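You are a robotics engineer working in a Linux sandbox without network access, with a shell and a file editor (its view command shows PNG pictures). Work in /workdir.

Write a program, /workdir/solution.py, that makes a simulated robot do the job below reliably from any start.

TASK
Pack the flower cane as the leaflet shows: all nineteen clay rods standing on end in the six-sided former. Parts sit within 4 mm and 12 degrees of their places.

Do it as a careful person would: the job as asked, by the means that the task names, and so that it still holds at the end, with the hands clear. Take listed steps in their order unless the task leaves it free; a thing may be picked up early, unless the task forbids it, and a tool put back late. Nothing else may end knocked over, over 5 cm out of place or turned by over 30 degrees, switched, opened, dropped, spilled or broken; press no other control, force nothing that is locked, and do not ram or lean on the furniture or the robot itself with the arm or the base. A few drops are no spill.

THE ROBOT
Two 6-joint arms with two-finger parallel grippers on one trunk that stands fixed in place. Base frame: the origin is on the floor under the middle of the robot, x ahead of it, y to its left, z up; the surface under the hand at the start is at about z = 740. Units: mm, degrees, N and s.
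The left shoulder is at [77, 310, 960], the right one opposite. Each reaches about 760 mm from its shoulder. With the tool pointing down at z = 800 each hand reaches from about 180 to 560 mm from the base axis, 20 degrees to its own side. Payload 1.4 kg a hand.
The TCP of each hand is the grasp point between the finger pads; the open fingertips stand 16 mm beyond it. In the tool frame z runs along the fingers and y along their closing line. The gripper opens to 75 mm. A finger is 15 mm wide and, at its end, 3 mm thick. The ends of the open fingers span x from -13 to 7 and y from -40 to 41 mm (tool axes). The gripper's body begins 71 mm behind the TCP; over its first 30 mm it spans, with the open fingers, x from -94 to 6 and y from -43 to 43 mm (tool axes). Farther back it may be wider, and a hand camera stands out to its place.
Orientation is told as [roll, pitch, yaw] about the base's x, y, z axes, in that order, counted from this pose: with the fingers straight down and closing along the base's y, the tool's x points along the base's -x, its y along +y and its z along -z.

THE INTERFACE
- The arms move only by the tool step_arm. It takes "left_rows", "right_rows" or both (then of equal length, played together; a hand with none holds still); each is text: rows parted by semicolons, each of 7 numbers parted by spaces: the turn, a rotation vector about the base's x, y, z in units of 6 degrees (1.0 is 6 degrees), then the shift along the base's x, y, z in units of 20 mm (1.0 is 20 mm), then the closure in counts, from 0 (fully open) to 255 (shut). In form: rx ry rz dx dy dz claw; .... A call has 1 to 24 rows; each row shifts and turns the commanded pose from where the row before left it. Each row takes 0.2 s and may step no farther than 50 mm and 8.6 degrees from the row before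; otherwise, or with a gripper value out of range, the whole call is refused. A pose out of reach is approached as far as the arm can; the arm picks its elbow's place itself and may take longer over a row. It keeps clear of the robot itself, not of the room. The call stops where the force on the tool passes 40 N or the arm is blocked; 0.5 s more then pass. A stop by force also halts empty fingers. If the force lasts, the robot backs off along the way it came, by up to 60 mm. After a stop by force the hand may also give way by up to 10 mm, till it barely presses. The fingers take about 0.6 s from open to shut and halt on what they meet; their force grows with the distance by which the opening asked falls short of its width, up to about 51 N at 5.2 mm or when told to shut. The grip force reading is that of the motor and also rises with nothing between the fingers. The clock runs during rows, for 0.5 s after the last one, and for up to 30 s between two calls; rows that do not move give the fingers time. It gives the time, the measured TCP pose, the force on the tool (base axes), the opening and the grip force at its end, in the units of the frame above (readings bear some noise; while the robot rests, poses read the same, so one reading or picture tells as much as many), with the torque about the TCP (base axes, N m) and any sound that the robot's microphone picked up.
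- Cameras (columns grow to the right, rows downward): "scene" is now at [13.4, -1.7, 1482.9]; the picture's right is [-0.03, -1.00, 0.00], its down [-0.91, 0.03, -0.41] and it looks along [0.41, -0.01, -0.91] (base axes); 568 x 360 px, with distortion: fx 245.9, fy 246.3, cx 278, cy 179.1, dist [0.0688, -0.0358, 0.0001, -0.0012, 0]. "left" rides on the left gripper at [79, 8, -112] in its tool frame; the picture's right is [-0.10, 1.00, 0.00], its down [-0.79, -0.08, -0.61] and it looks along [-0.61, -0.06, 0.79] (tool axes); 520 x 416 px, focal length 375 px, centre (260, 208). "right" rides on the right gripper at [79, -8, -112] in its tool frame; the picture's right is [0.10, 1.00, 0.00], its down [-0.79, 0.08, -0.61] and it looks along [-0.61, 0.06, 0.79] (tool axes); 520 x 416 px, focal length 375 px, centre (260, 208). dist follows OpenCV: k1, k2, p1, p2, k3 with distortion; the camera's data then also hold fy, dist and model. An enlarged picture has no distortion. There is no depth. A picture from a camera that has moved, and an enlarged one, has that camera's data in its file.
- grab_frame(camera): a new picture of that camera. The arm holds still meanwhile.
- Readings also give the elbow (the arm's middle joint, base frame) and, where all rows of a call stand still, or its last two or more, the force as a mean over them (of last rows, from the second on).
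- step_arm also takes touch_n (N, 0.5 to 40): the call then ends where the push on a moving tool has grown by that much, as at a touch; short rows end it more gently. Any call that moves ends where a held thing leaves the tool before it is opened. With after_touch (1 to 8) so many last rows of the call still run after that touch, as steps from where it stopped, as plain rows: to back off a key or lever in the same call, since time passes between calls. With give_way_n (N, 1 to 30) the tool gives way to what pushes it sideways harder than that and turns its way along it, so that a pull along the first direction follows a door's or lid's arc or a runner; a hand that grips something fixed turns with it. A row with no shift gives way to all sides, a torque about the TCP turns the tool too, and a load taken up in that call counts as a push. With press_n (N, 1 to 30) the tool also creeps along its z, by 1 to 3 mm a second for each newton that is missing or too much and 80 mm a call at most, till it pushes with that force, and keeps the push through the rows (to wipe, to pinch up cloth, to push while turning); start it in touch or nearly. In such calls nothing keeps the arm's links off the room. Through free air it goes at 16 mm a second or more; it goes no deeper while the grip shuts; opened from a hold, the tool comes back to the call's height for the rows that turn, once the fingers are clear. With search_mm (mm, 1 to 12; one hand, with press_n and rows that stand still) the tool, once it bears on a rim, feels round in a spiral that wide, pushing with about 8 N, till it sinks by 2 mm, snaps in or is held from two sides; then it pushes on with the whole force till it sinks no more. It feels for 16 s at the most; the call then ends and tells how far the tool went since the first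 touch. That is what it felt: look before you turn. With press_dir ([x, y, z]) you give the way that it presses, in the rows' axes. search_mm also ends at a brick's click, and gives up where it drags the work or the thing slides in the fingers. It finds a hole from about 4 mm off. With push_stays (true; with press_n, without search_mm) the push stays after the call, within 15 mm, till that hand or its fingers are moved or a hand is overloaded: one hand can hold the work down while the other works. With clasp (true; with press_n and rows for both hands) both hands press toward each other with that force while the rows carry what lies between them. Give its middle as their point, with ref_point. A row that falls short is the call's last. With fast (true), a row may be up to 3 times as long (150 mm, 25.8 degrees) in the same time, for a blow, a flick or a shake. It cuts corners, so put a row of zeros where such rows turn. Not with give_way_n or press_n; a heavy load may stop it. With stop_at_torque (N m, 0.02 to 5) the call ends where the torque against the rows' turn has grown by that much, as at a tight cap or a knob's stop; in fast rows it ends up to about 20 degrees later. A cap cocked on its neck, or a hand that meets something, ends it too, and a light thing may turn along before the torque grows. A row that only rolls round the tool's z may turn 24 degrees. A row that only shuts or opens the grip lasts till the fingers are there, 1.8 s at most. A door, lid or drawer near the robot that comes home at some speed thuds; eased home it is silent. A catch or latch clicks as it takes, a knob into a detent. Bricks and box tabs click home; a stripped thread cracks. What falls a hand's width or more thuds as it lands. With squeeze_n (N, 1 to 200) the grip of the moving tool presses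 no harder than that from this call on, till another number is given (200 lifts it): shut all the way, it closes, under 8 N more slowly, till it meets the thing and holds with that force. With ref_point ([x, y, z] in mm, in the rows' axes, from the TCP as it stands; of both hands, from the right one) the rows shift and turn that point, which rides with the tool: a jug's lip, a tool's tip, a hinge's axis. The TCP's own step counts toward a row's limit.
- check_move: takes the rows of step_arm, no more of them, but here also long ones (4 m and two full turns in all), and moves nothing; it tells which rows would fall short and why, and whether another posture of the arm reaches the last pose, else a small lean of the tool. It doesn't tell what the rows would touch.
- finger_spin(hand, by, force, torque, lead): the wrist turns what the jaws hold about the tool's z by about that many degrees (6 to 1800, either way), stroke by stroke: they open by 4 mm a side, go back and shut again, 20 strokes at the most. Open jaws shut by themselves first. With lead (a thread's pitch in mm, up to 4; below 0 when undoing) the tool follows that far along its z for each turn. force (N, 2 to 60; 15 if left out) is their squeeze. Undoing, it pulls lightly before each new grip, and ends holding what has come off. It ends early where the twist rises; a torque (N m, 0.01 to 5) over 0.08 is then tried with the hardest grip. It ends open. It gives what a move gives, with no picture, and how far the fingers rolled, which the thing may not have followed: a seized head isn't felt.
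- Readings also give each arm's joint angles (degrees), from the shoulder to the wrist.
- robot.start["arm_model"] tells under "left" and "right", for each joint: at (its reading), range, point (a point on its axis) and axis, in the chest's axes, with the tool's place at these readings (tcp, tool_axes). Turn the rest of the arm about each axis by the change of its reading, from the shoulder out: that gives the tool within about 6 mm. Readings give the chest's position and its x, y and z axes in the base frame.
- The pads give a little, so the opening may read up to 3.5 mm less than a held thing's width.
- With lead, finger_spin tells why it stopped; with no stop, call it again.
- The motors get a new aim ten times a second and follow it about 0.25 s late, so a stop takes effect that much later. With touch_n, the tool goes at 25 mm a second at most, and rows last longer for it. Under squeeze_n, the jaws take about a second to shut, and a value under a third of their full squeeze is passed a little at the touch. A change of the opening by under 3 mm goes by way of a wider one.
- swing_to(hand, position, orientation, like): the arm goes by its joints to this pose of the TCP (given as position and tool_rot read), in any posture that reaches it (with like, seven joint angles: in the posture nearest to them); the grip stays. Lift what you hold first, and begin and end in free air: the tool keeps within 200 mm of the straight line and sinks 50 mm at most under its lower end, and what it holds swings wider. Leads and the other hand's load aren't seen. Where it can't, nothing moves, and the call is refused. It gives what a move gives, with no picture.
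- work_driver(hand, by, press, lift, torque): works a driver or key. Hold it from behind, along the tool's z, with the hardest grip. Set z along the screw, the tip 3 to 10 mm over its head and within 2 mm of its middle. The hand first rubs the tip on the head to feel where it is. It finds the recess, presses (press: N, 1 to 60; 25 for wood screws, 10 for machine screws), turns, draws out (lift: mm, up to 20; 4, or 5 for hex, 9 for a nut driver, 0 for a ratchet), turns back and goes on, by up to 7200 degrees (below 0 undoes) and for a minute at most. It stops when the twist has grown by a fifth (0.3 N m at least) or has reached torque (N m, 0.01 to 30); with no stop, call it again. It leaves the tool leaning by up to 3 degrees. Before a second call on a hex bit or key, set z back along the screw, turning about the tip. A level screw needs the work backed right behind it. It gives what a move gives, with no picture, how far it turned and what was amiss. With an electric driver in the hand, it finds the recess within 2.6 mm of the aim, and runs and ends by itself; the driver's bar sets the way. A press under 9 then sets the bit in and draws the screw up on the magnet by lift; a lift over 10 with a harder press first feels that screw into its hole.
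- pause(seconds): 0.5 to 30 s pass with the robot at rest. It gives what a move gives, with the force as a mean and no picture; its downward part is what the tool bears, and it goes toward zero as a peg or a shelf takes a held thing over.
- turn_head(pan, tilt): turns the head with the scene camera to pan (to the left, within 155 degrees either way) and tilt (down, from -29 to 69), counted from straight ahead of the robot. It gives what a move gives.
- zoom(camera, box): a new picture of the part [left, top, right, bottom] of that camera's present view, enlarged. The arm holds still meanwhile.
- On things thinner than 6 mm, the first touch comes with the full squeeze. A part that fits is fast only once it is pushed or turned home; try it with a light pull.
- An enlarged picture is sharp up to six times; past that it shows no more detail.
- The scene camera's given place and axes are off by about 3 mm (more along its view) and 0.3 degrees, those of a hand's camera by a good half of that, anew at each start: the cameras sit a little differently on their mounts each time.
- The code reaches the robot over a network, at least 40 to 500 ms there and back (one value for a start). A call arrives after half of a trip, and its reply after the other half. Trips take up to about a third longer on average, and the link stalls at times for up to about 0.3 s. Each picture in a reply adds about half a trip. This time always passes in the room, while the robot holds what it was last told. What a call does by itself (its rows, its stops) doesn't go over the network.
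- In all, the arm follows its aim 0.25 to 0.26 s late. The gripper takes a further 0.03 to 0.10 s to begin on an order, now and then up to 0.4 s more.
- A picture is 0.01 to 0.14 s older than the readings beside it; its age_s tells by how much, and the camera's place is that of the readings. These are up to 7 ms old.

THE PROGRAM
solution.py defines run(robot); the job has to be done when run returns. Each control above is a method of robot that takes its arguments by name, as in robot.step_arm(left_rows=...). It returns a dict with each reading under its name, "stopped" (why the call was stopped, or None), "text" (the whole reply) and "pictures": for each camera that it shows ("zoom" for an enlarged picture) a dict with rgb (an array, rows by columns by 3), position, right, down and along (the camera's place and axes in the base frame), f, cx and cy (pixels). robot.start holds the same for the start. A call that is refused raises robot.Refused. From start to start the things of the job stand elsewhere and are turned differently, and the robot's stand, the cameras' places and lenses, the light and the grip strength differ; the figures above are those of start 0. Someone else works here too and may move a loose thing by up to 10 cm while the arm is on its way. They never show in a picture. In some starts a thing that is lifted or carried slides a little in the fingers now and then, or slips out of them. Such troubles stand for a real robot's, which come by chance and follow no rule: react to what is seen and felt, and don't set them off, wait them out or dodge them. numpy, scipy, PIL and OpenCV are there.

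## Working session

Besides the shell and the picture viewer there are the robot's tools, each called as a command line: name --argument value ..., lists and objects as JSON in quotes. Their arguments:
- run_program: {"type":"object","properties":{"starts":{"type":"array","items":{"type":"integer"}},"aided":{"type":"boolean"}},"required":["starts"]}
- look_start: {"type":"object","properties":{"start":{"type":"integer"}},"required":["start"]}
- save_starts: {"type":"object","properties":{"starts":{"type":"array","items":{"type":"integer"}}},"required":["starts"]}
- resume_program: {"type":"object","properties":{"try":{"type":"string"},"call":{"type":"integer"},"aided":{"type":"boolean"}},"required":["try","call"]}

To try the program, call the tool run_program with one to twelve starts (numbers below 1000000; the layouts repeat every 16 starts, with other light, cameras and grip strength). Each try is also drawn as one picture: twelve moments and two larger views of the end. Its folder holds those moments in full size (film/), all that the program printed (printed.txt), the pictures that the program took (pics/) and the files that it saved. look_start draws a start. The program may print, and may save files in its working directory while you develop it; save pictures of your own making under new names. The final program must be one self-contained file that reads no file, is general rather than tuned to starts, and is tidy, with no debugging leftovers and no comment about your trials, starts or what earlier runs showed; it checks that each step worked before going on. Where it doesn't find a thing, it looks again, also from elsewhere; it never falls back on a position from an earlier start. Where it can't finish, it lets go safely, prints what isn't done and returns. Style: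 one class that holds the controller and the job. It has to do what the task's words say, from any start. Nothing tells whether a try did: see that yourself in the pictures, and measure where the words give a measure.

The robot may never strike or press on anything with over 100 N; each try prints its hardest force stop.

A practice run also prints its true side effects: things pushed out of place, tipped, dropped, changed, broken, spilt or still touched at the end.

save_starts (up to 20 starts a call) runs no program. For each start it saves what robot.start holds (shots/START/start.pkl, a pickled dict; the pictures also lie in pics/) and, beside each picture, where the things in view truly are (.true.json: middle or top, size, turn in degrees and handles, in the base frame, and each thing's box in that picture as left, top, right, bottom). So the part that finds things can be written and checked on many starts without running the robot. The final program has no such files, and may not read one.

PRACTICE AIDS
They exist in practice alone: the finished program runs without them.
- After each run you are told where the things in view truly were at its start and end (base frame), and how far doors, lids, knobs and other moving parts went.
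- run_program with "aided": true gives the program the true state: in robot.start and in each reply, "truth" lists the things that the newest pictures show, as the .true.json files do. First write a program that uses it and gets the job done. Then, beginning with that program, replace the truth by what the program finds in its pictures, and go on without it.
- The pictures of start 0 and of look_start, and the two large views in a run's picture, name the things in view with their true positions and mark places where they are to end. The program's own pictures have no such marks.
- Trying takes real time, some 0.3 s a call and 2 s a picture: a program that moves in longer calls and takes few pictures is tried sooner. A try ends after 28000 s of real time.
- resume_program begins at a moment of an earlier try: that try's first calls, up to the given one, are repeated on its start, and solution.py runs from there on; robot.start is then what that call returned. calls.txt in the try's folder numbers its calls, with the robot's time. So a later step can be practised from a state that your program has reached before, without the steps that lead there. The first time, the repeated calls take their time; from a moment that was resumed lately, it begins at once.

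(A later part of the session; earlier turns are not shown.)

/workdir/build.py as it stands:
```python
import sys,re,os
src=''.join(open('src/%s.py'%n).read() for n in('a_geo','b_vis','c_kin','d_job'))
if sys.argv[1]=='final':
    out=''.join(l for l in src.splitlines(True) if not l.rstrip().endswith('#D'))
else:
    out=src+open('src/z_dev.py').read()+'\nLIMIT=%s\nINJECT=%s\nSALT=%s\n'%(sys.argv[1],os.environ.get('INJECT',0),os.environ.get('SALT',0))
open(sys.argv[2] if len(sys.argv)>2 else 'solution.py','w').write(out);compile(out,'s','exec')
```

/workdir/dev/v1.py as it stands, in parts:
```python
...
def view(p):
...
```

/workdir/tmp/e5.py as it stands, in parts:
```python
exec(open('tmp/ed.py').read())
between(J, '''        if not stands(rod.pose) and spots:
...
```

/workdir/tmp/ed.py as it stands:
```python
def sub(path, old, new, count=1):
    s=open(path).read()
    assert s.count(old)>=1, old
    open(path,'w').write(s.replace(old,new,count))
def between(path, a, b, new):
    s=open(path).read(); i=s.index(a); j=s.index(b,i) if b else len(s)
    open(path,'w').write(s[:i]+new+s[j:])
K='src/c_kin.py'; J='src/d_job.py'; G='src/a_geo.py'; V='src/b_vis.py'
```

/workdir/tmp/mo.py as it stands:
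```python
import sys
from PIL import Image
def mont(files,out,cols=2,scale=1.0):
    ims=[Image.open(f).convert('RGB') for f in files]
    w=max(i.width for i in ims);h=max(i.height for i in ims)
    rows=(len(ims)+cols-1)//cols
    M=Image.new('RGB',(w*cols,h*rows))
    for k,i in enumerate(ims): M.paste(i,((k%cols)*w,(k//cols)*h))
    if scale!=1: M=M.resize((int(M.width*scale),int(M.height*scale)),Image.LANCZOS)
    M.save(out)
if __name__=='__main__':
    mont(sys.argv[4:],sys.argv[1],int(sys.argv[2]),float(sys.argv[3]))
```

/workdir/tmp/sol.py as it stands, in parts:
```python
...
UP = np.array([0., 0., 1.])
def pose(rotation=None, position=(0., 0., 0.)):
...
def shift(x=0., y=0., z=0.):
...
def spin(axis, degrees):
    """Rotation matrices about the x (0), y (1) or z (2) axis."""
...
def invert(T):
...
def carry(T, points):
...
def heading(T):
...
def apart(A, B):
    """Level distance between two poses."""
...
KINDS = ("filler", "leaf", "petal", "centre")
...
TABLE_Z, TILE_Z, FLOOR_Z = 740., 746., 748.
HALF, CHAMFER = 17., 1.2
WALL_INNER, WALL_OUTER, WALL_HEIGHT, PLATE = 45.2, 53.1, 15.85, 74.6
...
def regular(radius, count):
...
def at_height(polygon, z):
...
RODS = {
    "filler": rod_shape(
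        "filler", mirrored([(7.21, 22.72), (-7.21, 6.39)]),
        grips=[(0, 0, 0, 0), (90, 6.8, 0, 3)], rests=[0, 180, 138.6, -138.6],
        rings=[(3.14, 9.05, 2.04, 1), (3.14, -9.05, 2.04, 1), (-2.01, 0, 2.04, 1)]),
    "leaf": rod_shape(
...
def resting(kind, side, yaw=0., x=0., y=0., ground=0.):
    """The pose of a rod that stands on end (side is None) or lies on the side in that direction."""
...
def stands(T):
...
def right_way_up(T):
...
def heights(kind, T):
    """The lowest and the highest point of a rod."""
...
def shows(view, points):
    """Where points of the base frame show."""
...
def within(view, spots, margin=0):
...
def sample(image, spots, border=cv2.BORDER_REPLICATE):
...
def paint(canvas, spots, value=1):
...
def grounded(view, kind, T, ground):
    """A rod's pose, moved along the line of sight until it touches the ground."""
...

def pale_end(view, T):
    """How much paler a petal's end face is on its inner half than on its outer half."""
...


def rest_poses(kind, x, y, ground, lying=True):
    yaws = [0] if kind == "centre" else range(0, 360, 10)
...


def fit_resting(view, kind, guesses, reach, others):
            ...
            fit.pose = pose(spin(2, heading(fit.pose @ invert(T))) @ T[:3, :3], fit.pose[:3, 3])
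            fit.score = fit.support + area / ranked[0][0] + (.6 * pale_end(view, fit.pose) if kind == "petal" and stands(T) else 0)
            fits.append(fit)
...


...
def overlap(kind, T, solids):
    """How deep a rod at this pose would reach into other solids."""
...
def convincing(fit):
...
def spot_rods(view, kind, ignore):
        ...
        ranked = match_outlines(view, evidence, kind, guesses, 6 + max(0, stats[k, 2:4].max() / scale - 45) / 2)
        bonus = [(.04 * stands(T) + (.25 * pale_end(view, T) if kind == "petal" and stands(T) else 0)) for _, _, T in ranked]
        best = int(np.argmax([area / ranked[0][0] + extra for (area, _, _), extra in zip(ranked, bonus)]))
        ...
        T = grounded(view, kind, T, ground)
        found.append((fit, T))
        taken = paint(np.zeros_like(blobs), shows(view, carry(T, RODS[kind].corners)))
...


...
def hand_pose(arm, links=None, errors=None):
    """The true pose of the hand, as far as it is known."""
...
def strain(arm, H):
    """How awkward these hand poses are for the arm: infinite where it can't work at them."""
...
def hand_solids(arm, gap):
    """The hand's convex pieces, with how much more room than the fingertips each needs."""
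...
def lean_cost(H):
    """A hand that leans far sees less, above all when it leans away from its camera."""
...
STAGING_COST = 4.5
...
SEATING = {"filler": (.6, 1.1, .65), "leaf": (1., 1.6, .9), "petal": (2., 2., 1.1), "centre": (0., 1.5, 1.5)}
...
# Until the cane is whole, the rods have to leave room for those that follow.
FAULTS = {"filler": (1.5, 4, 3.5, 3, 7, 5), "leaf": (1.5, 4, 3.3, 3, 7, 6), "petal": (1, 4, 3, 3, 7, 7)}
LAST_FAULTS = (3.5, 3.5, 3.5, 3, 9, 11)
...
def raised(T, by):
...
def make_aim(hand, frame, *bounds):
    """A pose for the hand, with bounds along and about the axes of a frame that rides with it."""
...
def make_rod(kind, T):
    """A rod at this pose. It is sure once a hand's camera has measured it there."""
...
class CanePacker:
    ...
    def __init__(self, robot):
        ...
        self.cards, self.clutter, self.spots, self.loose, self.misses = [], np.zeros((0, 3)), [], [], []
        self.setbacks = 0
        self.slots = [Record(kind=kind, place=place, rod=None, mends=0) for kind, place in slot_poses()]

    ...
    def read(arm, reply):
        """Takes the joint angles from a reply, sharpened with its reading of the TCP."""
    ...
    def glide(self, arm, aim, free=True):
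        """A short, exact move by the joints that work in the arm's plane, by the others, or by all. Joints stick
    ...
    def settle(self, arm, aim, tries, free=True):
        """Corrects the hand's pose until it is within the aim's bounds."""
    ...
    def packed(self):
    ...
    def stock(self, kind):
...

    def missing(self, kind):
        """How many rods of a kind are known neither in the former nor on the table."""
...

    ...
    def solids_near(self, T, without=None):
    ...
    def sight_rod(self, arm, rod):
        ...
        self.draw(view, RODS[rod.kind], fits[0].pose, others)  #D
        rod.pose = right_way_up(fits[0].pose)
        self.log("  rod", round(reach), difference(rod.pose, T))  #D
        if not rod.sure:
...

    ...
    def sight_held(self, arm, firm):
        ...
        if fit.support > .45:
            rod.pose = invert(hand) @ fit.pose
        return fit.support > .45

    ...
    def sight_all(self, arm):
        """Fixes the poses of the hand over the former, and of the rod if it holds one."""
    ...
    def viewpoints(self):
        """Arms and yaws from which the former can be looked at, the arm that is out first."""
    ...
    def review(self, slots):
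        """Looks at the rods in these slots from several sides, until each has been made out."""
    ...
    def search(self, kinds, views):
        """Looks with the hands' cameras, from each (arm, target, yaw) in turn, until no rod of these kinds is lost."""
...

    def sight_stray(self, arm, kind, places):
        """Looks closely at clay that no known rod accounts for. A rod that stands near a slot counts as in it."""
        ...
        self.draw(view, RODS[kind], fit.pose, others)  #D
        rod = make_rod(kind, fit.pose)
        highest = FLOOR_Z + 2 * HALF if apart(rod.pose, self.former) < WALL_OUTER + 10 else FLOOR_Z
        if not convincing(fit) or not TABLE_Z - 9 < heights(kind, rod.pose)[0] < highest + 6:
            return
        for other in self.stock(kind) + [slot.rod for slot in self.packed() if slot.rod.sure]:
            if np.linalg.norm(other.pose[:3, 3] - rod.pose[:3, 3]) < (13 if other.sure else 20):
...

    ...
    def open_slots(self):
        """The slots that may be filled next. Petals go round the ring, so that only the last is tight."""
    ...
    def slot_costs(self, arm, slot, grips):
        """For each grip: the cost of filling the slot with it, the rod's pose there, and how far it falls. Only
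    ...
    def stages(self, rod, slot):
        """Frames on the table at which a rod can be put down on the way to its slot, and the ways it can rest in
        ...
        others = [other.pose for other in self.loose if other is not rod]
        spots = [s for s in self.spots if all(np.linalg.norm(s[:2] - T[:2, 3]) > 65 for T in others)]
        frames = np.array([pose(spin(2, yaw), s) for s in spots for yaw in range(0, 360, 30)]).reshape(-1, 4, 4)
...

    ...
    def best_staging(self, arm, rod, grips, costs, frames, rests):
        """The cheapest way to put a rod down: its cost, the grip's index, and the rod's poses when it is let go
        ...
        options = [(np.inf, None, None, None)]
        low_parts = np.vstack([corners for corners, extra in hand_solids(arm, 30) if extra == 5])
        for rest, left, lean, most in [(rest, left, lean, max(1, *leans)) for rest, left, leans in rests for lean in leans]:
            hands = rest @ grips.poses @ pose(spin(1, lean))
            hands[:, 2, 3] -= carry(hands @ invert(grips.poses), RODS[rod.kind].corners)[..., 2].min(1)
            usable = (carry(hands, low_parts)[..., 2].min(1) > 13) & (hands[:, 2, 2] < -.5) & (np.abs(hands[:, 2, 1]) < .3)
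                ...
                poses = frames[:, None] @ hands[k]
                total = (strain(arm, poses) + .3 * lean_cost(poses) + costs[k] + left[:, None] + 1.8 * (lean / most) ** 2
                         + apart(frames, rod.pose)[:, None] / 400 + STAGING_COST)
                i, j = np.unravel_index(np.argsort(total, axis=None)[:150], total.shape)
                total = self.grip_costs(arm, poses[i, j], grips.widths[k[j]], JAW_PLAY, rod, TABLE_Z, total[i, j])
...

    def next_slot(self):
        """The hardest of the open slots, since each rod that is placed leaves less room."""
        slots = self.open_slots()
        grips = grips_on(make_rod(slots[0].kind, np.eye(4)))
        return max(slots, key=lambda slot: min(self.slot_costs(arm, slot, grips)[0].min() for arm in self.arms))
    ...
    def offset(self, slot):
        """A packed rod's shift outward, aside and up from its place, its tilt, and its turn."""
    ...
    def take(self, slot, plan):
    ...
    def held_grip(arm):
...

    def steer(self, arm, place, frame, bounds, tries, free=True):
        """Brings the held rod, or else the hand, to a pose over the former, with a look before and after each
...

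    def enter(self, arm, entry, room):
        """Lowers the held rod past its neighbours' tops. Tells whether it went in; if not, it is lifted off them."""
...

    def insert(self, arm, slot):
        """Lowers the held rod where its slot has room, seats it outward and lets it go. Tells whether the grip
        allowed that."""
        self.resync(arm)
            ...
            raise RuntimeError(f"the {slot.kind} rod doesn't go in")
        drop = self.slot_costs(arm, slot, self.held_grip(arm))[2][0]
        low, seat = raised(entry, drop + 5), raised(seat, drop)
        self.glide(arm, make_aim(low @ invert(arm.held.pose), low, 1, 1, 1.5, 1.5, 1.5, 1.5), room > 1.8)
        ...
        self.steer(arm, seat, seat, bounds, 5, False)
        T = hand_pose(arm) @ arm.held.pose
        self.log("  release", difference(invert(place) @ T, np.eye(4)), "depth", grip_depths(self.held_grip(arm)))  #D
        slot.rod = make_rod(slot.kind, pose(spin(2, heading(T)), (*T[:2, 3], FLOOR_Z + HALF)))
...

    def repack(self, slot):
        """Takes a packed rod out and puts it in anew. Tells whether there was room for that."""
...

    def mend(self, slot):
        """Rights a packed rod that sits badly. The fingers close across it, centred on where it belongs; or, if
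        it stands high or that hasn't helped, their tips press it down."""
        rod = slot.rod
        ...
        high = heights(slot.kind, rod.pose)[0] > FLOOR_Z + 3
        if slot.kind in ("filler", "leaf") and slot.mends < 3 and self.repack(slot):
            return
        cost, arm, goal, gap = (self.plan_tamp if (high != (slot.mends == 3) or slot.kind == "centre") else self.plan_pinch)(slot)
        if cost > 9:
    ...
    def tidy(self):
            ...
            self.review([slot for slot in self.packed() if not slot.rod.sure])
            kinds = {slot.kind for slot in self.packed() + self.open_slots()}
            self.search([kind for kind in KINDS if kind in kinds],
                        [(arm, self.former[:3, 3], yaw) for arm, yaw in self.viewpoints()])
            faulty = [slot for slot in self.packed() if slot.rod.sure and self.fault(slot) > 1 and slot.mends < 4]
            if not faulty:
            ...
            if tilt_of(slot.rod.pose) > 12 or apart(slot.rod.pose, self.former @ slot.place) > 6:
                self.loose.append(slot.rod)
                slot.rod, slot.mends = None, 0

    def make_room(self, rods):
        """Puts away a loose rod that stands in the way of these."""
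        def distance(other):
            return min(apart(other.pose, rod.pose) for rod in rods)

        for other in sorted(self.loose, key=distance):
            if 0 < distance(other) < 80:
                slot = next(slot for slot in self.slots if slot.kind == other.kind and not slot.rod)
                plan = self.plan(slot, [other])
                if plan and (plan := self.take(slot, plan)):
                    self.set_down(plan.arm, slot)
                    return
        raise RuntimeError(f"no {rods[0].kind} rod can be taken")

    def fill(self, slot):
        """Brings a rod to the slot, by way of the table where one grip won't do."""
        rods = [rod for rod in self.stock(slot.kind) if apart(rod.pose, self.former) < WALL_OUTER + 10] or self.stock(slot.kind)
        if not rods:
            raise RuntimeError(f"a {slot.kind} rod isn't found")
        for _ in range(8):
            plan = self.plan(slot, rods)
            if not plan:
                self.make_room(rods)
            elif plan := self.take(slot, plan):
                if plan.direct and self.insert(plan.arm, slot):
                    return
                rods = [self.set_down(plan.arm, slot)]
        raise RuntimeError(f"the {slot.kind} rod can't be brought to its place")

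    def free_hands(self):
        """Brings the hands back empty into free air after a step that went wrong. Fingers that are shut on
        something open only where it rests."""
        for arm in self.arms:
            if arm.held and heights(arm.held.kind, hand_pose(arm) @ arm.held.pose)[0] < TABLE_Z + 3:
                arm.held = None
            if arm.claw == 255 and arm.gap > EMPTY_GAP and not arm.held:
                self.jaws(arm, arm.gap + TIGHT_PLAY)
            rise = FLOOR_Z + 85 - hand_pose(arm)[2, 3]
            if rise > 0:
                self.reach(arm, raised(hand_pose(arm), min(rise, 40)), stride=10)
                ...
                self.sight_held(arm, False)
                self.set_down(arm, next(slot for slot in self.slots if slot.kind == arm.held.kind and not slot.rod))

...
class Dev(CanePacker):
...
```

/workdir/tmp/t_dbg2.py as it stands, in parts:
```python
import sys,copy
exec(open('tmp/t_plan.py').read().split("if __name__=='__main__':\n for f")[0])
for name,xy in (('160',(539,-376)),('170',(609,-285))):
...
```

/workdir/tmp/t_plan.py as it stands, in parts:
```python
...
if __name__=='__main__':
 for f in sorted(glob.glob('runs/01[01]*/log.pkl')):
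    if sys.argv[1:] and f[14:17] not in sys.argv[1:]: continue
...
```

```bash
cd /workdir && cp -r src src_024 && cat > tmp/e6.py <<'EOF'
exec(open('tmp/ed.py').read())
between(V,'def pale_end(view, T):','def rest_poses(','''def pale_inward(view, kind, T, expected):
    """A rod's pose, put right if it is a petal's. Its outline is much the same after each sixth of a turn, but the
    purple of its end face deepens outward. Where that face is hardly seen, the expected pose decides."""
    if kind != "petal":
        return T
    eye, disc = carry(invert(T), view.pose[:3, 3]), np.vstack([regular(r, 6 * r) for r in range(1, 8)])
    spots = shows(view, carry(T, at_height(disc, HALF * np.sign(eye[2]))))[None]
    red, green, blue = sample(view.image, spots)[0].T + 2
    seen = within(view, spots[0]) & (sample(view.covered, spots)[0] == 0)
    slope = np.linalg.lstsq(np.c_[disc, np.ones(len(disc))][seen], np.log((red + blue) / green)[seen], rcond=None)[0]
    trust = np.clip(10 * (abs(eye[2]) - HALF) / np.linalg.norm(eye) - 1, 0, 1) * (seen.mean() > .6)
    x, y = trust * slope[:2] + .007 * (invert(T) @ expected)[:2, 0]
    return T @ pose(spin(2, 60 * round(math.degrees(math.atan2(y, x)) / 60)))


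''')
sub(V,'''fit.score = fit.support + area / ranked[0][0] + (.6 * pale_end(view, fit.pose) if kind == "petal" and stands(T) else 0)''','''fit.score = fit.support + area / ranked[0][0]''')
between(V,'''        bonus = [(.04 * stands(T)''','''        found.append((fit, T))''','''        _, fit, T = max(ranked, key=lambda match: match[0] / ranked[0][0] + .04 * stands(match[2]))
        T = grounded(view, kind, pale_inward(view, kind, T, T), ground)
''')
sub(J,'''        rod.pose = right_way_up(fits[0].pose)
''','''        rod.pose = right_way_up(pale_inward(view, rod.kind, fits[0].pose, T))
''')
sub(J,'''            rod.pose = invert(hand) @ fit.pose
        return fit.support > .45''','''            rod.pose = invert(hand) @ pale_inward(view, rod.kind, fit.pose, T)
            if rod.kind == "petal" and np.abs(hand @ rod.pose - fit.pose).max() > .1: self.log("MEND twist of held petal")  #D
        return fit.support > .45''')
sub(J,'''        rod = make_rod(kind, fit.pose)
''','''        rod = make_rod(kind, pale_inward(view, kind, fit.pose, fit.pose))
''')
sub(J,'''        if not convincing(fit) or not TABLE_Z - 9 < heights(kind, rod.pose)[0] < highest + 6:
''','''        self.log("  overlap", overlap(kind, rod.pose, others))  #D
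        if not (convincing(fit) and TABLE_Z - 9 < heights(kind, rod.pose)[0] < highest + 6):
''')
EOF
python tmp/e6.py && python tmp/t_scene.py
```

```text
101 0.75 2 6s f [0.59 [  2.7 -12.5   0. ] dy2 st [481.0, -308.0, 763.0]] | c (0.74 [460 219 763] st) X0.16[ 435 -635]
103 0.79 2 5s l X0.08[ 516 -554] | c (0.73 [438 407 763] st) X0.11[ 425 -454]
110 0.85 2 5s l X-0.24[ 518 -515] X-0.70[ 543 -531] | c (0.87 [660 487 750] ly) X0.14[ 422 -409]
124 0.75 2 5s c (0.85 [602 190 757] st) X0.17[ 431 -563]
136 0.77 2 6s l X-0.31[ 577 -512] | c (0.86 [665 436 757] st) X0.11[ 481 -411]
147 0.80 2 5s l [0.84 [ 0.  -7.2 -6. ] dy-8 st [385.0, -450.0, 763.0]] X-0.22[ 616 -617] X-0.67[ 650 -641] | c (0.79 [615 325 763] st) X0.16[ 532 -521]
160 0.73 2 7s l X0.17[ 564 -657] | c (0.68 [432 288 763] st) X0.12[ 484 -564]
161 0.70 2 7s l X0.19[ 512 -605] | p [0.16 [6.9 2.  0. ] dy-20 st [587.0, 123.0, 763.0]] | c (0.75 [534 346 763] st) X0.15[ 435 -514]
162 0.84 2 5s f [0.52 [ 6.5 -3.7  0. ] dy7 st [242.0, -229.0, 763.0]] | c (0.75 [533 249 763] st) X0.16[ 440 -573]
164 0.87 2 6s l X0.18[ 559 -564] | c (0.77 [374 373 763] st) X0.16[ 477 -469]
166 0.79 2 6s c (0.73 [428 257 763] st) X0.19[ 433 -622]
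169 0.84 2 4s c (0.67 [583 202 763] st) X0.17[ 438 -616]
170 0.90 2 5s l X0.03[ 513 -622] X-0.70[ 533 -606] | c (0.80 [493 339 763] st) X0.13[ 434 -520]
171 0.69 2 4s c (0.86 [482 234 750] ly) X0.15[ 435 -624]
173 0.81 2 5s l X-0.36[ 570 -670] | c (0.75 [500 275 763] st) X0.11[ 485 -573]
175 0.85 2 4s l X-0.55[ 515 -614] | c (0.86 [452 377 757] st) X0.15[ 430 -520]
```

```bash
cd /workdir && grep -H " stray " runs/02[234]*/log.txt | grep -v "start20[89]" | cut -c6-120; cat > tmp/t_stray.py <<'EOF'
import sys,re
exec(open('tmp/t_pack.py').read().split("if __name__=='__main__':\n  for run")[0])
for run in sys.argv[1:]:
    st,calls,sn=load('runs/'+run);sn=dict(sn);k=0
    for l in open('runs/'+run+'/log.txt'):
        if ' stray ' in l and k<9:
            k+=1;w=l.split();n=int(w[0])-1;j=job_at(st,calls,n,sn[n]);arm=j.arms[calls[n][1]['camera']=='right'];p=np.array(re.search(r'\[(.*)\]',l).group(1).split(),float)
            L=[];j.log=lambda *a:L.append(a);j.sight_stray(arm,w[3],[p-UP*5,p+UP*15]);print(run,n,w[3:7],p,L[0][2:],round(L[1][1],1),flush=True)
EOF
python tmp/t_stray.py 024_start208 024_start209
```

```text
023_start200/log.txt:540 1170   stray leaf 0.32 37 13 [ 579.92 -503.37  748.9 ]
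023_start200/log.txt:541 1170   stray leaf 0.37 43 31 [ 547.31 -506.61  777.69]
023_start200/log.txt:609 1316   stray leaf 0.76 16 35 [ 529.47 -509.48  799.24]
023_start200/log.txt:610 1316   stray leaf 0.29 34 21 [ 538.34 -491.12  784.24]
023_start200/log.txt:613 1326   stray leaf 0.28 33 24 [ 548.64 -485.1   786.84]
023_start200/log.txt:614 1326   stray leaf 0.3 35 74 [ 559.56 -517.38  758.2 ]
023_start200/log.txt:682 1474   stray leaf 0.73 27 51 [ 574.16 -506.17  784.24]
023_start200/log.txt:685 1480   stray leaf 0.32 38 28 [ 569.77 -495.94  760.74]
023_start200/log.txt:755 1632   stray leaf 0.33 39 40 [ 550.48 -504.75  771.63]
023_start200/log.txt:756 1632   stray leaf 0.33 39 33 [ 545.97 -506.44  779.02]
023_start200/log.txt:826 1788   stray leaf 0.69 18 51 [ 536.68 -513.64  800.42]
023_start200/log.txt:827 1788   stray leaf 0.33 39 50 [ 552.06 -490.03  778.1 ]
023_start200/log.txt:897 1944   stray leaf 0.88 28 51 [ 555.08 -500.92  789.29]
023_start200/log.txt:900 1950   stray leaf 0.33 39 19 [ 584.28 -498.31  748.15]
023_start200/log.txt:970 2101   stray leaf 0.39 46 48 [ 606.45 -495.53  737.03]
023_start200/log.txt:971 2101   stray leaf 0.32 38 33 [ 586.81 -481.83  743.43]
023_start200/log.txt:1039 2247   stray leaf 0.29 34 55 [ 567.67 -511.88  746.55]
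023_start200/log.txt:1040 2247   stray leaf 0.38 44 22 [ 546.98 -493.91  784.82]
023_start200/log.txt:1043 2256   stray leaf 0.32 37 26 [ 548.48 -482.73  787.77]
023_start200/log.txt:1044 2256   stray leaf 0.26 31 37 [ 557.08 -486.04  774.49]
023_start200/log.txt:1112 2404   stray leaf 0.67 47 56 [ 594.93 -514.96  751.11]
023_start200/log.txt:1252 2712   stray leaf 0.29 34 73 [ 586.73 -504.37  746.26]
023_start200/log.txt:1253 2712   stray leaf 0.77 17 35 [ 529.33 -508.46  799.31]
023_start200/log.txt:1256 2721   stray leaf 0.3 35 21 [ 547.83 -482.21  790.01]
023_start200/log.txt:1257 2721   stray leaf 0.37 43 52 [ 541.49 -482.49  791.33]
023_start200/log.txt:1325 2869   stray leaf 0.79 26 18 [ 589.1  -513.87  752.87]
023_start200/log.txt:1396 3021   stray leaf 0.31 36 36 [ 594.85 -497.34  745.03]
023_start200/log.txt:1464 3166   stray leaf 0.78 18 35 [ 568.66 -529.52  770.11]
023_start200/log.txt:1465 3166   stray leaf 0.29 34 36 [ 584.68 -502.05  751.74]
023_start200/log.txt:1539 3328   stray leaf 0.32 37 40 [ 534.57 -492.42  790.48]
023_start200/log.txt:1540 3328   stray leaf 0.31 36 21 [ 539.19 -494.43  783.82]
023_start200/log.txt:1610 3484   stray leaf 0.3 35 52 [ 555.82 -501.76  782.26]
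023_start200/log.txt:1678 3629   stray leaf 0.6 15 35 [ 566.59 -529.35  768.26]
023_start200/log.txt:1679 3629   stray leaf 0.26 31 72 [ 579.08 -500.47  752.2 ]
023_start200/log.txt:1682 3638   stray leaf 0.28 33 54 [ 552.48 -490.14  777.11]
023_start200/log.txt:1683 3638   stray leaf 0.28 33 38 [ 569.36 -501.83  769.04]
023_start200/log.txt:1751 3788   stray leaf 0.85 28 36 [ 555.95 -500.    782.89]
023_start200/log.txt:1754 3793   stray leaf 0.38 44 53 [ 557.29 -500.07  779.18]
023_start200/log.txt:1824 3943   stray leaf 0.35 41 35 [ 597.71 -496.98  742.87]
023_start200/log.txt:1894 4095   stray leaf 0.38 45 56 [ 554.44 -488.63  781.56]
023_start200/log.txt:1895 4095   stray leaf 0.3 35 23 [ 535.72 -486.37  788.3 ]
023_start200/log.txt:1965 4250   stray leaf 0.9 27 17 [ 542.43 -501.28  789.63]
023_start200/log.txt:1968 4256   stray leaf 0.32 37 54 [ 530.23 -493.98  789.56]
023_start200/log.txt:1969 4256   stray leaf 0.31 36 32 [ 561.2  -507.02  765.25]
023_start200/log.txt:2039 4410   stray leaf 0.32 38 38 [ 631.54 -485.83  744.19]
023_start200/log.txt:2107 4555   stray leaf 0.62 16 35 [ 531.96 -508.08  798.33]
023_start200/log.txt:2108 4555   stray leaf 0.32 37 26 [ 540.2  -488.4   783.13]
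023_start200/log.txt:2180 4712   stray leaf 0.28 33 34 [ 563.09 -507.36  763.87]
023_start200/log.txt:2319 5020   stray leaf 0.7 14 35 [ 537.48 -509.81  799.27]
023_start200/log.txt:2320 5020   stray leaf 0.38 44 53 [ 579.56 -504.56  752.89]
023_start200/log.txt:2323 5029   stray leaf 0.32 37 58 [ 559.62 -509.82  758.94]
023_start200/log.txt:2391 5176   stray leaf 0.81 26 1 [ 546.44 -496.48  783.49]
024_start208 1104 ['petal', '0.63', '37', '38'] [512.22 -97.24 764.64] (np.float64(0.66), np.int64(43), 36, array([512.59, -95.98, 762.13])) 6.8
024_start208 1122 ['petal', '0.6', '38', '36'] [ 517.23 -107.02  762.62] (np.float64(0.6), np.int64(45), 36, array([ 516.65, -102.74,  760.67])) 5.2
024_start208 1128 ['petal', '0.4', '32', '75'] [508.93 -94.12 783.99] (np.float64(0.43), np.int64(39), 75, array([506.68, -87.29, 786.6 ])) 3.1
024_start208 1193 ['petal', '0.58', '38', '35'] [511.92 -97.37 763.69] (np.float64(0.59), np.int64(39), 35, array([512.05, -97.19, 763.41])) 7.2
024_start208 1210 ['petal', '0.66', '42', '36'] [511.83 -97.54 764.14] (np.float64(0.58), np.int64(42), 37, array([509.92, -97.64, 765.57])) 7.7
024_start208 1228 ['petal', '0.62', '39', '36'] [ 516.79 -106.94  763.24] (np.float64(0.62), np.int64(39), 36, array([ 516.44, -107.21,  763.8 ])) 7.7
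024_start208 1245 ['petal', '0.62', '39', '36'] [ 517.54 -107.04  761.98] (np.float64(0.63), np.int64(40), 36, array([ 517.71, -106.92,  761.7 ])) 6.9
024_start208 1313 ['petal', '0.63', '42', '37'] [512.68 -96.23 762.94] (np.float64(0.62), np.int64(42), 37, array([513.23, -95.41, 761.67])) 6.6
024_start208 1331 ['petal', '0.62', '39', '36'] [ 517.07 -107.15  762.81] (np.float64(0.62), np.int64(39), 36, array([ 516.92, -107.29,  763.06])) 7.6
024_start209 433 ['leaf', '0.61', '57', '87'] [489.27 -39.97 754.97] (np.float64(0.64), np.int64(63), 89, array([486.45, -40.03, 757.01])) 0.2
024_start209 485 ['leaf', '0.55', '63', '87'] [486.1  -39.69 756.13] (np.float64(0.74), np.int64(46), 88, array([485.3 , -39.78, 756.91])) 0
024_start209 502 ['leaf', '0.71', '37', '84'] [485.44 -38.56 757.33] (np.float64(0.73), np.int64(37), 81, array([487.46, -37.72, 755.35])) 5.3
024_start209 519 ['leaf', '0.87', '34', '79'] [484.56 -32.89 752.37] (np.float64(0.91), np.int64(30), 83, array([484.48, -29.72, 749.39])) 6.4
024_start209 536 ['leaf', '0.75', '80', '90'] [484.3  -40.11 758.86] (np.float64(0.76), np.int64(81), 90, array([484.19, -40.04, 759.  ])) 0
024_start209 552 ['leaf', '0.66', '42', '89'] [483.73 -40.02 759.27] (np.float64(0.67), np.int64(43), 89, array([483.74, -40.01, 759.27])) 0
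024_start209 569 ['leaf', '0.53', '60', '87'] [486.32 -39.76 756.04] (np.float64(0.67), np.int64(42), 88, array([485.72, -39.84, 756.61])) 0
024_start209 586 ['leaf', '0.8', '44', '87'] [483.1  -39.34 759.29] (np.float64(0.81), np.int64(51), 84, array([484.65, -39.01, 757.83])) 0
024_start209 603 ['leaf', '0.83', '45', '89'] [483.98 -40.38 759.63] (np.float64(0.8), np.int64(36), 60, array([484.46, -39.87, 759.66])) 5.3
```

```bash
cd /workdir && d=runs/023_start200; python tmp/mo.py tmp/m.png 3 .8 $d/dbg_1112_* $d/dbg_1325_* $d/dbg_0682_* $d/dbg_1965_* $d/dbg_2391_* $d/dbg_0540_*
```

```text
(no output)
```

View /workdir/tmp/m.png

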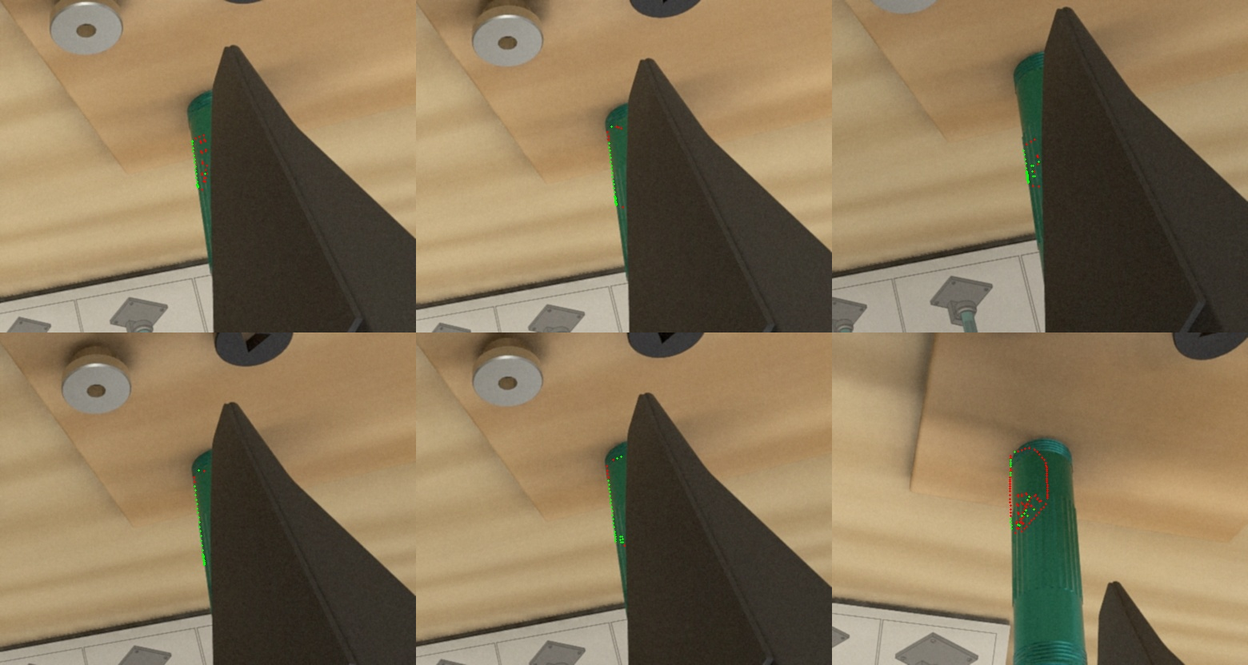

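```bash
cd /workdir && cat > tmp/e7.py <<'EOF'
exec(open('tmp/ed.py').read())
between(J,'''        highest = FLOOR_Z + 2 * HALF if apart''','''        for other in self.stock(kind) + [slot.rod''','''        silhouette = paint(np.zeros_like(view.covered), shows(view, carry(rod.pose, RODS[kind].corners)))
        in_sight = (silhouette & view.covered).sum() < .4 * silhouette.sum()
        resting_on_something = TABLE_Z - 9 < heights(kind, rod.pose)[0] < FLOOR_Z + 6 + 2 * HALF * self.in_former(rod)
        self.log("  overlap", overlap(kind, rod.pose, others), in_sight)  #D
        if not (convincing(fit) and in_sight and resting_on_something and overlap(kind, rod.pose, others) < 3.5):
            return
''')
sub(J,'''    def missing(self, kind):''','''    def in_former(self, rod):
        return apart(rod.pose, self.former) < WALL_OUTER + 10

    def empty_slot(self, kind):
        return next(slot for slot in self.slots if slot.kind == kind and not slot.rod)

    def missing(self, kind):''')
between(J,'''    def steer(self, arm, place''','''    def enter(''','''    def steer(self, arm, place, frame, bounds, tries):
        """Brings the held rod, or else the hand, to a pose over the former, with a look before and after each
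        correction."""
        for turn in range(tries + 1):
            self.sight_all(arm)
            aim = make_aim(place @ invert(arm.held.pose) if arm.held else place, frame, *np.multiply(bounds, 1 + .1 * turn))
            self.log("  steer", turn, self.miss(arm, aim) * aim.bounds)  #D
            if turn == tries or np.abs(self.miss(arm, aim)).max() <= 1:
                return
            self.settle(arm, aim, 3)

''')
sub(J,'''    def insert(self, arm, slot):''','''    def seat(self, arm, slot, entry, place, room):
        """Lowers the held rod to where it is let go, pushing it outward. If it rides up or jams on the way, it is
        drawn back for another run."""
        def aim_at(T, bounds):
            return make_aim(T @ invert(arm.held.pose), T, *bounds)

        drop = self.slot_costs(arm, slot, self.held_grip(arm))[2][0]
        low, place = raised(entry, drop + 5), raised(place, drop)
        bounds, high = np.array((*SEATING[slot.kind][1:], 1.4, 1.5, 1.5, 1.5)), False
        for turn in range(7):
            if high or turn in (0, 3):
                self.glide(arm, aim_at(low, (1, 1, 1.5, 1.5, 1.5, 1.5)), room > 1.8 and not turn)
                self.glide(arm, aim_at(place, bounds), False)
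            else:
                self.settle(arm, aim_at(place, bounds), 2, False)
            self.sight_all(arm)
            miss = self.miss(arm, aim_at(place, bounds))
            self.log("  steer", turn, miss * bounds)  #D
            high = miss[2] * bounds[2] < -2.2
            if not high and (turn >= 5 or np.abs(miss).max() <= 1 + .14 * turn):
                return
        raise RuntimeError(f"the {slot.kind} rod doesn't go down")

    def insert(self, arm, slot):''')
between(J,'''        drop = self.slot_costs(arm, slot, self.held_grip(arm))[2][0]
        low, seat =''','''        T = hand_pose(arm) @ arm.held.pose
        self.log("  release"''','''        self.seat(arm, slot, entry, seat, room)
''')
sub(J,'''        """Lowers the held rod where its slot has room, seats it outward and lets it go. Tells whether the grip
        allowed that."""''','''        """Lowers the held rod where its slot has room, seats it and lets it go. Tells whether the grip allowed that."""''')
sub(J,'''"filler": (1.5, 4, 3.5, 3, 7, 5)''','''"filler": (1.5, 4, 5, 3, 7, 5)''')
between(J,'''    def make_room(self, rods):''','''    def free_hands(''','''    def make_room(self, rods):
        """Puts away a rod that stands in the way of these, even a packed one if they have fallen into the former."""
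        def distance(other):
            return min(apart(other.pose, rod.pose) for rod in rods)

        homes = [(rod, None) for rod in self.loose] + [(slot.rod, slot) for slot in self.packed() if self.in_former(rods[0])]
        for other, home in sorted(homes, key=lambda pair: distance(pair[0])):
            if 0 < distance(other) < 80:
                slot = home or self.empty_slot(other.kind)
                plan = self.plan_removal(home) if home else self.plan(slot, [other])
                self.log("MEND room", other.kind, bool(home), bool(plan))  #D
                if plan:
                    if home:
                        self.unpack(home)
                    if plan := self.take(slot, plan):
                        self.set_down(plan.arm, slot)
                        return
        raise RuntimeError(f"no {rods[0].kind} rod can be taken")

    def fill(self, slot):
        """Brings a rod to the slot, by way of the table where one grip won't do. It stays on the table if rods
        that come before it had to be taken out."""
        rods = [rod for rod in self.stock(slot.kind) if self.in_former(rod)] or self.stock(slot.kind)
        if not rods:
            raise RuntimeError(f"a {slot.kind} rod isn't found")
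        for _ in range(14):
            plan = self.plan(slot, rods)
            if not plan:
                self.make_room(rods)
            elif plan := self.take(slot, plan):
                due = self.open_slots()[0].kind == slot.kind
                if due and plan.direct and self.insert(plan.arm, slot):
                    return
                rods = [self.set_down(plan.arm, slot)]
                if not due:
                    return
        raise RuntimeError(f"the {slot.kind} rod can't be brought to its place")

''')
between(J,'''    def repack(self, slot):''','''    def mend(''','''    def unpack(self, slot):
        """From now on the rod in this slot counts as a loose one."""
        self.loose.append(slot.rod)
        slot.rod = None

''')
sub(J,'''        """Rights a packed rod that sits badly. The fingers close across it, centred on where it belongs; or, if
        it stands high or that hasn't helped, their tips press it down."""''','''        """Rights a packed rod that sits badly. Where there is room, it is taken out and put in anew. Else the fingers
        close across it, centred on where it belongs; or, if it stands high or that hasn't helped, they press it down."""''')
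sub(J,'''        if slot.kind in ("filler", "leaf") and slot.mends < 3 and self.repack(slot):
            return
''','''        if slot.kind in ("filler", "leaf") and slot.mends < 3 and (plan := self.plan_removal(slot)) and plan.direct:
            self.log("MEND repack", slot.kind, round(heading(slot.place)), np.array(self.offset(slot)))  #D
            self.unpack(slot)
            self.fill(slot)
            return
''')
sub(J,'''    def next_slot(self):''','''    def plan_removal(self, slot):
        """The plan for the rod in this slot, as if it were a loose one."""
        self.unpack(slot)
        plan = self.plan(slot, self.loose[-1:])
        slot.rod = self.loose.pop()
        return plan

    def next_slot(self):''')
sub(J,'''                self.loose.append(slot.rod)
                slot.rod, slot.mends = None, 0
''','''                self.unpack(slot)
                slot.mends = 0
''')
sub(J,'''self.set_down(arm, next(slot for slot in self.slots if slot.kind == arm.held.kind and not slot.rod))''','''self.set_down(arm, self.empty_slot(arm.held.kind))''')
EOF
python tmp/e7.py && python build.py 19 tmp/sol.py && grep -n "self.steer(" src/d_job.py && grep -n "def pack" -A22 src/d_job.py | tail -24
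```

```text
867:        self.steer(arm, over, frame(over), (3, side, 3, .9, 2, 1.2), 4)
946:        self.steer(arm, raised(goal, 17), raised(frame, 17), (1.2, 1.2, 3, 1.5, 1.5, 1.5), 2)
--
1031:    def pack(self):
1032-        """Takes stock of the table and the former, packs what is left, and looks the whole cane over."""
1033-        self.survey()
1034-        for arm in self.arms:
1035-            if not arm.calibrated:
1036-                self.calibrate(arm)
1037-        self.review(self.packed())
1038-        self.tidy()
1039-        while self.open_slots():
1040-            slot = self.next_slot()
1041-            if not self.stock(slot.kind):
1042-                self.search([slot.kind], [(self.arms[y < 0], np.array([x, y, TILE_Z]), 30 * (self.setbacks % 3 - 1))
1043-                                          for y in range(540, -541, -180) for x in (300, 450, 600)])
1044-                self.misses = []
1045-                self.setbacks += 7 * (not self.stock(slot.kind))
1046-            self.fill(slot)
1047-            if not self.open_slots():
1048-                self.review(self.packed())
1049-            self.tidy()
1050-
1051-    def attempt(self, *steps):
1052-        """Runs the steps and tells whether they went through. A setback is noted, with where the hands were."""
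1053-        try:
```

```bash
cd /workdir && cat > tmp/e8.py <<'EOF'
exec(open('tmp/ed.py').read())
sub(J,'''            kinds = {slot.kind for slot in self.packed() + self.open_slots()}
            self.search([kind for kind in KINDS if kind in kinds],
                        [(arm, self.former[:3, 3], yaw) for arm, yaw in self.viewpoints()])
''','''            self.search(KINDS[:self.kinds_begun], [(arm, self.former[:3, 3], yaw) for arm, yaw in self.viewpoints()])
''')
sub(J,'''        self.setbacks = 0
''','''        self.setbacks = self.kinds_begun = 0
''')
sub(J,'''            slot = self.next_slot()
            if not self.stock''','''            slot = self.next_slot()
            self.kinds_begun = max(self.kinds_begun, KINDS.index(slot.kind) + 1)
            if not self.stock''')
sub(J,'''        """The hardest of the open slots, since each rod that is placed leaves less room."""
        slots = self.open_slots()
''','''        """The hardest of the open slots, since each rod that is placed leaves less room; but first one for a rod
        that has fallen into the former out of its turn."""
        slots = self.open_slots()
        for rod in self.loose:
            if self.in_former(rod) and rod.kind != slots[0].kind:
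                return self.empty_slot(rod.kind)
''')
EOF
python tmp/e8.py && cat > tmp/t_room.py <<'EOF'
import sys,copy
exec(open('tmp/t_plan.py').read().split("if __name__=='__main__':\n for f")[0])
rng=np.random.default_rng(int(sys.argv[1]));files=sorted(glob.glob('runs/01[01]*/log.pkl'))
class Sim(Dev):
    def log(s,*a):pass
    def take(s,slot,p):
        s.trace.append(p.rod.kind[0]+p.arm.side[0].upper()+'%d'%np.degrees(np.arcsin(-(p.rod.pose@p.grip)[2,0])).round()+'w%d'%p.width+('T' if p.gap-p.width<10 else ''))
        s.loose=[r for r in s.loose if r is not p.rod];p.arm.held=Record(kind=p.rod.kind,pose=invert(p.grip),source=p.rod);p.arm.gap=p.width-.4
        for a in s.arms:a.parked=a is not p.arm
        return p
    def set_down(s,arm,slot):
        c,_,pl,rest=s.best_staging(arm,arm.held.source,s.held_grip(arm),np.zeros(1),*s.stages(arm.held.source,slot))
        if not np.isfinite(c): raise RuntimeError('nowhere')
        s.loose.append(make_rod(arm.held.kind,rest));arm.held=None;s.trace[-1]+='>' if stands(rest) else '~';return s.loose[-1]
    def insert(s,arm,slot):
        slot.rod=make_rod(slot.kind,s.former@slot.place);arm.held=None;s.trace[-1]+='.';return True
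for f in files[int(sys.argv[1])%2::2][:int(sys.argv[2])]:
    j0=surveyed(f);j0.robot=None;del j0.log;j0.__class__=Sim
    for kind in sys.argv[3:]:
        j=copy.deepcopy(j0);j.trace=[];n=KINDS.index(kind)*6+rng.integers(6)
        for _ in range(n):
            s=j.next_slot();s.rod=make_rod(s.kind,j.former@s.place);r=j.stock(s.kind)[0];j.loose=[x for x in j.loose if x is not r]
        s=j.next_slot();r=j.stock(kind)[0];j.loose=[x for x in j.loose if x is not r]
        for _ in range(3000):
            P=j.former@s.place@shift(-rng.uniform(8,35),rng.uniform(-6,6))
            T=resting(kind,rng.choice(RODS[kind].rests),heading(P)+rng.normal(0,25),*P[:2,3],FLOOR_Z)
            if overlap(kind,T,j.solids_near(T))==0:break
        else: print('no room to lie');continue
        j.loose.append(make_rod(kind,T));t0=time.time()
        try:
            while len(j.packed())<=n: j.fill(j.next_slot())
        except RuntimeError as e: j.trace.append('FAIL '+str(e))
        print(f[14:17],kind,n,(invert(j.former@s.place)@T)[:2,3].round(),' '.join(j.trace),'%.0fs'%(time.time()-t0),flush=True)
EOF
python build.py 19 tmp/sol.py && (timeout 560 python tmp/t_room.py 0 8 filler leaf petal > tmp/o0.txt 2>&1 & timeout 560 python tmp/t_room.py 1 8 filler leaf petal > tmp/o1.txt 2>&1; wait; cat tmp/o0.txt tmp/o1.txt)
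```

```text
101 filler 5 [-30.   5.] fR10w14> fR0w44> fR10w34T~ fR40w44> fR0w14. fR10w14. fR0w14> fR0w14. 17s
101 leaf 9 [-19.  -6.] lR0w26> fR-15w14> lR20w20T~ fR0w14. lR0w26. lL50w26. 19s
101 petal 12 [-23.  -2.] lR0w26> lR0w26> fR0w14> lR5w26> fR-5w14> pR45w22> fR0w14. fR0w14. lR0w26. lR0w26. lR5w26. pR5w19. 33s
110 filler 3 [-26.  -4.] fL20w34~ fL45w44> fL10w14. 13s
110 leaf 11 [-34.  -0.] lL5w26> fL0w14> lL15w26> fL50w14> lL35w20~ fL10w14. fL0w14. lL15w26. lL5w26. lL45w20> lL5w26. 38s
no room to lie
136 filler 3 [-29.  -2.] fR50w34T~ fL45w44> fL30w14. 12s
136 leaf 7 [-23.  -0.] fL30w14> lL-35w26> fR45w14> lL25w25T~ fR40w14. fL30w14. lL-30w26. lR35w26. 21s
no room to lie
160 filler 5 [-27.   5.] fR15w14> fR25w14> fR-5w44> fR10w34~ fR40w44> fR10w14. fR25w14. fR15w14. fR15w14. 20s
160 leaf 7 [-34.   0.] fR25w14> lR-25w26> fL40w14> fR15w14> fR25w14> lR20w25~ fL45w14. fR25w14. fR25w14. fR15w14. lR-20w26. lR30w26. 27s
160 petal 14 [-21.   5.] lR10w26> lR15w26> fR5w14> lR20w26> fR15w14> FAIL no petal rod can be taken 51s
162 filler 5 [-22.   4.] fR20w34T~ fR45w44> fR0w14. 9s
162 leaf 7 [-28.  -5.] lR-10w26> fL35w14> fR10w14> lR10w20~ fR0w14. fR15w14. lR-5w26. lR-15w26. 18s
162 petal 14 [-19.   4.] lR0w26> lR10w26> fR5w14> lR0w26> fR0w14> FAIL no petal rod can be taken 63s
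166 filler 2 [-18.   3.] fR0w14> fR10w14> FAIL no filler rod can be taken 15s
166 leaf 8 [-26.  -5.] fR0w14> lR20w34~ fR0w14. lR0w26. 8s
no room to lie
170 filler 5 [-33.  -4.] fR10w14> fR15w14> fR10w14> fL40w14> fL35w34~ fL45w34~ fL5w34~ fR45w44> fR0w14. fL30w14. fR20w14. fR10w14. fR10w14. 52s
103 filler 2 [-34.  -4.] fL35w34~ fL-35w44> fR15w14. 11s
103 leaf 7 [-21.   6.] fL15w14> lL15w20~ fL15w14. lL15w26. 12s
no room to lie
124 filler 2 [-23.  -2.] fR25w34~ fR-35w44> fR15w14. 10s
124 leaf 11 [-31.   5.] lR10w26> fR5w14> lR20w26> fR10w14> lR0w26> fR0w14> lR20w26 FAIL nowhere 28s
no room to lie
147 filler 1 [-24.  -5.] fR40w34~ fR40w44> fR40w14. 11s
147 leaf 9 [-30.  -3.] lR-25w26> fL40w14> fR30w14> fR30w14> lR30w34~ fL40w14. fR30w14. fR30w14. lR-20w26. lR35w26. 26s
no room to lie
161 filler 3 [-17.   0.] fR20w14> fL30w14> fR15w14> FAIL no filler rod can be taken 18s
161 leaf 11 [-32.   1.] lR15w26> fR10w14> lR5w26> fR0w14> lR45w25> fR10w14. fR0w14. lR15w26. lR5w26. lR5w26. 30s
no room to lie
164 filler 2 [-32.   1.] fL35w14> fR35w14> FAIL no filler rod can be taken 7s
164 leaf 7 [-27.   0.] fR25w14> fL25w14> lR45w20> fL25w14. fR25w14. lR25w26. 11s
164 petal 13 [-21.  -5.] lL30w26> lL25w26> fL25w14> lR25w26> fR25w14> lR30w26> fR40w14> FAIL no petal rod can be taken 37s
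169 filler 3 [-27.   4.] fR25w34~ fL45w44> fR0w14. 12s
169 leaf 8 [-35.  -5.] lR10w26> fR10w14> fR5w14> fR0w14> lR10w26> fR0w14> lR0w34~ fR0w14. fR10w14. fR5w14. fR0w14. lR10w26. lR10w26. lR0w26. 44s
169 petal 13 [-26.  -4.] lR5w26> lR0w26> fR0w14> lR10w26> fR10w14> lR0w26> fR5w14> pR20w34~ fR10w14. fR0w14. fR0w14. lR10w26. lR0w26. lR0w26. lR5w26. pR25w19. 76s
171 filler 0 [-34.  -5.] fR-5w34~ fR-35w44> fR5w14. 7s
171 leaf 8 [-30.   1.] lR10w26> fR0w14> lR5w26> fR10w14> fR5w14> fR0w14> lR-5w25~ fR0w14. fR10w14. fR5w14. fR5w14. lR10w26. lR5w26. lR10w26. 23s
171 petal 14 [-18.   4.] lR5w26> lR10w26> fR5w14> lR0w26> fR-5w14> FAIL no petal rod can be taken 52s
```

```bash
cd /workdir && cat > tmp/e9.py <<'EOF'
exec(open('tmp/ed.py').read())
sub(J,'''            self.search(KINDS[:self.kinds_begun], [(arm, self.former[:3, 3], yaw) for arm, yaw in self.viewpoints()])
''','''            self.search_former({slot.kind for slot in self.packed() + self.open_slots()})
''')
sub(J,'''        self.setbacks = self.kinds_begun = 0
''','''        self.setbacks = 0
''')
sub(J,'''            self.kinds_begun = max(self.kinds_begun, KINDS.index(slot.kind) + 1)
''','')
sub(J,'''        self.review(self.packed())
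        self.tidy()
        while''','''        self.review(self.packed())
        self.search_former(KINDS)
        self.tidy()
        while''')
between(J,'''                self.search([slot.kind], [(self.arms''','''            self.fill(slot)
            if not self.open''','''                self.search_table(slot.kind)
''')
sub(J,'''    def sight_stray(self''','''    def search_former(self, kinds):
        self.search(sorted(kinds, key=KINDS.index), [(arm, self.former[:3, 3], yaw) for arm, yaw in self.viewpoints()])

    def search_table(self, kind):
        """Sweeps the table for a rod that the head's camera hasn't found. A vain sweep weighs as several setbacks."""
        self.search([kind], [(self.arms[y < 0], np.array([x, y, TILE_Z]), 30 * (self.setbacks % 3 - 1))
                             for y in range(540, -541, -180) for x in (300, 450, 600)])
        self.misses = []
        self.setbacks += 7 * (not self.stock(kind))

    def sight_stray(self''')
sub(J,'''np.linalg.norm(s[:2] - T[:2, 3]) > 65 for T in others''','''np.linalg.norm(s[:2] - T[:2, 3]) > 45 for T in others''')
sub(J,'''        low_parts = np.vstack([corners for corners, extra in hand_solids(arm, 30) if extra == 5])
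''','''        low_parts = np.vstack([corners for corners, extra in hand_solids(arm, 30) if extra == 5])
        toll = (STAGING_COST + apart(frames, rod.pose) / 400
                + sum(4 * (apart(frames, other.pose) < 65) for other in self.loose if other is not rod))
''')
sub(J,'''                total = (strain(arm, poses) + .3 * lean_cost(poses) + costs[k] + left[:, None] + 1.8 * (lean / most) ** 2
                         + apart(frames, rod.pose)[:, None] / 400 + STAGING_COST)
''','''                total = strain(arm, poses) + .3 * lean_cost(poses) + costs[k] + (left + toll)[:, None] + 1.8 * (lean / most) ** 2
''')
EOF
python tmp/e9.py && python build.py 19 tmp/sol.py && (python tmp/t_plan.py 101 124 171 > tmp/o0.txt & python tmp/t_plan.py 110 161 147 > tmp/o1.txt; wait; cat tmp/o0.txt tmp/o1.txt); grep -n "^47[0-9]\|^46[89]" runs/024_start209/calls.txt | cut -c1-120; python build.py 8
```

```text
101 5 [ 468. -161.] 19 27 33s R10 R5 R0 R0 R0>R0 R5 R0>R10 R10 L45 L50 L0>R10 R-35ly(8)>R5 R5 R0 R0 R5 R25 R30 L45
124 12 [462. -96.] 19 27 36s R0 R15 R0>R15 R0 R15 R15 R20 R-10 L10>R20 L-20 L35 R45ly(4)>R0 R0 R10 R10 R5 R20 R25 L30
171 11 [ 467. -154.] 19 26 42s R0 R10 R0>R10 R5 R10>R0 R10 R0>R10 R5 R15 L45 L0>R0 L-5n>R5 R5 R5 R5 R20 R20 R25 L45ly(4)>R0
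110 14 [465.  50.] 19 46 73s R30 R25 R0>L20 R0>L10 L40 R15>L0 R45 R25 R-10 L5>L15 L10>L5 L20 L0 L20 L0 L10 L5 L20 L45lyw>L45ly(4)>L0
147 3 [561. -52.] 19 50 30s R40w R40 R20w R0>R35 R0>R30 R30 R35n R5>L40 R-20 L45 L10>R35 L10>R30 L0>L45 R45 L15>R35 L25>R30 L45 L45 L40
161 1 [471. -47.] 19 49 38s L45 R0>R20 R20 R5>R10 R10 R0 R30 R-15 L-5 L0>R20 L25 R40ly(8)>R5 L5>L30 L40 L30 L35 L0>R15 L25 L25
468:468 1110.6 s step_arm
469:469 1110.8 s zoom
470:470 1118.0 s step_arm
471:471 1123.7 s step_arm
472:472 1127.0 s step_arm
473:473 1128.3 s turn_head
474:474 1128.5 s grab_frame
475:475 1128.9 s zoom
476:476 1129.2 s zoom
477:477 1129.5 s zoom
478:478 1129.8 s zoom
479:479 1130.1 s zoom
```

```bash
cd /workdir && python build.py 8 && tail -3 solution.py && ls runs | tail -3
```

```text
LIMIT=8
INJECT=0
SALT=0
024_start219
024_start220
024_start222
```

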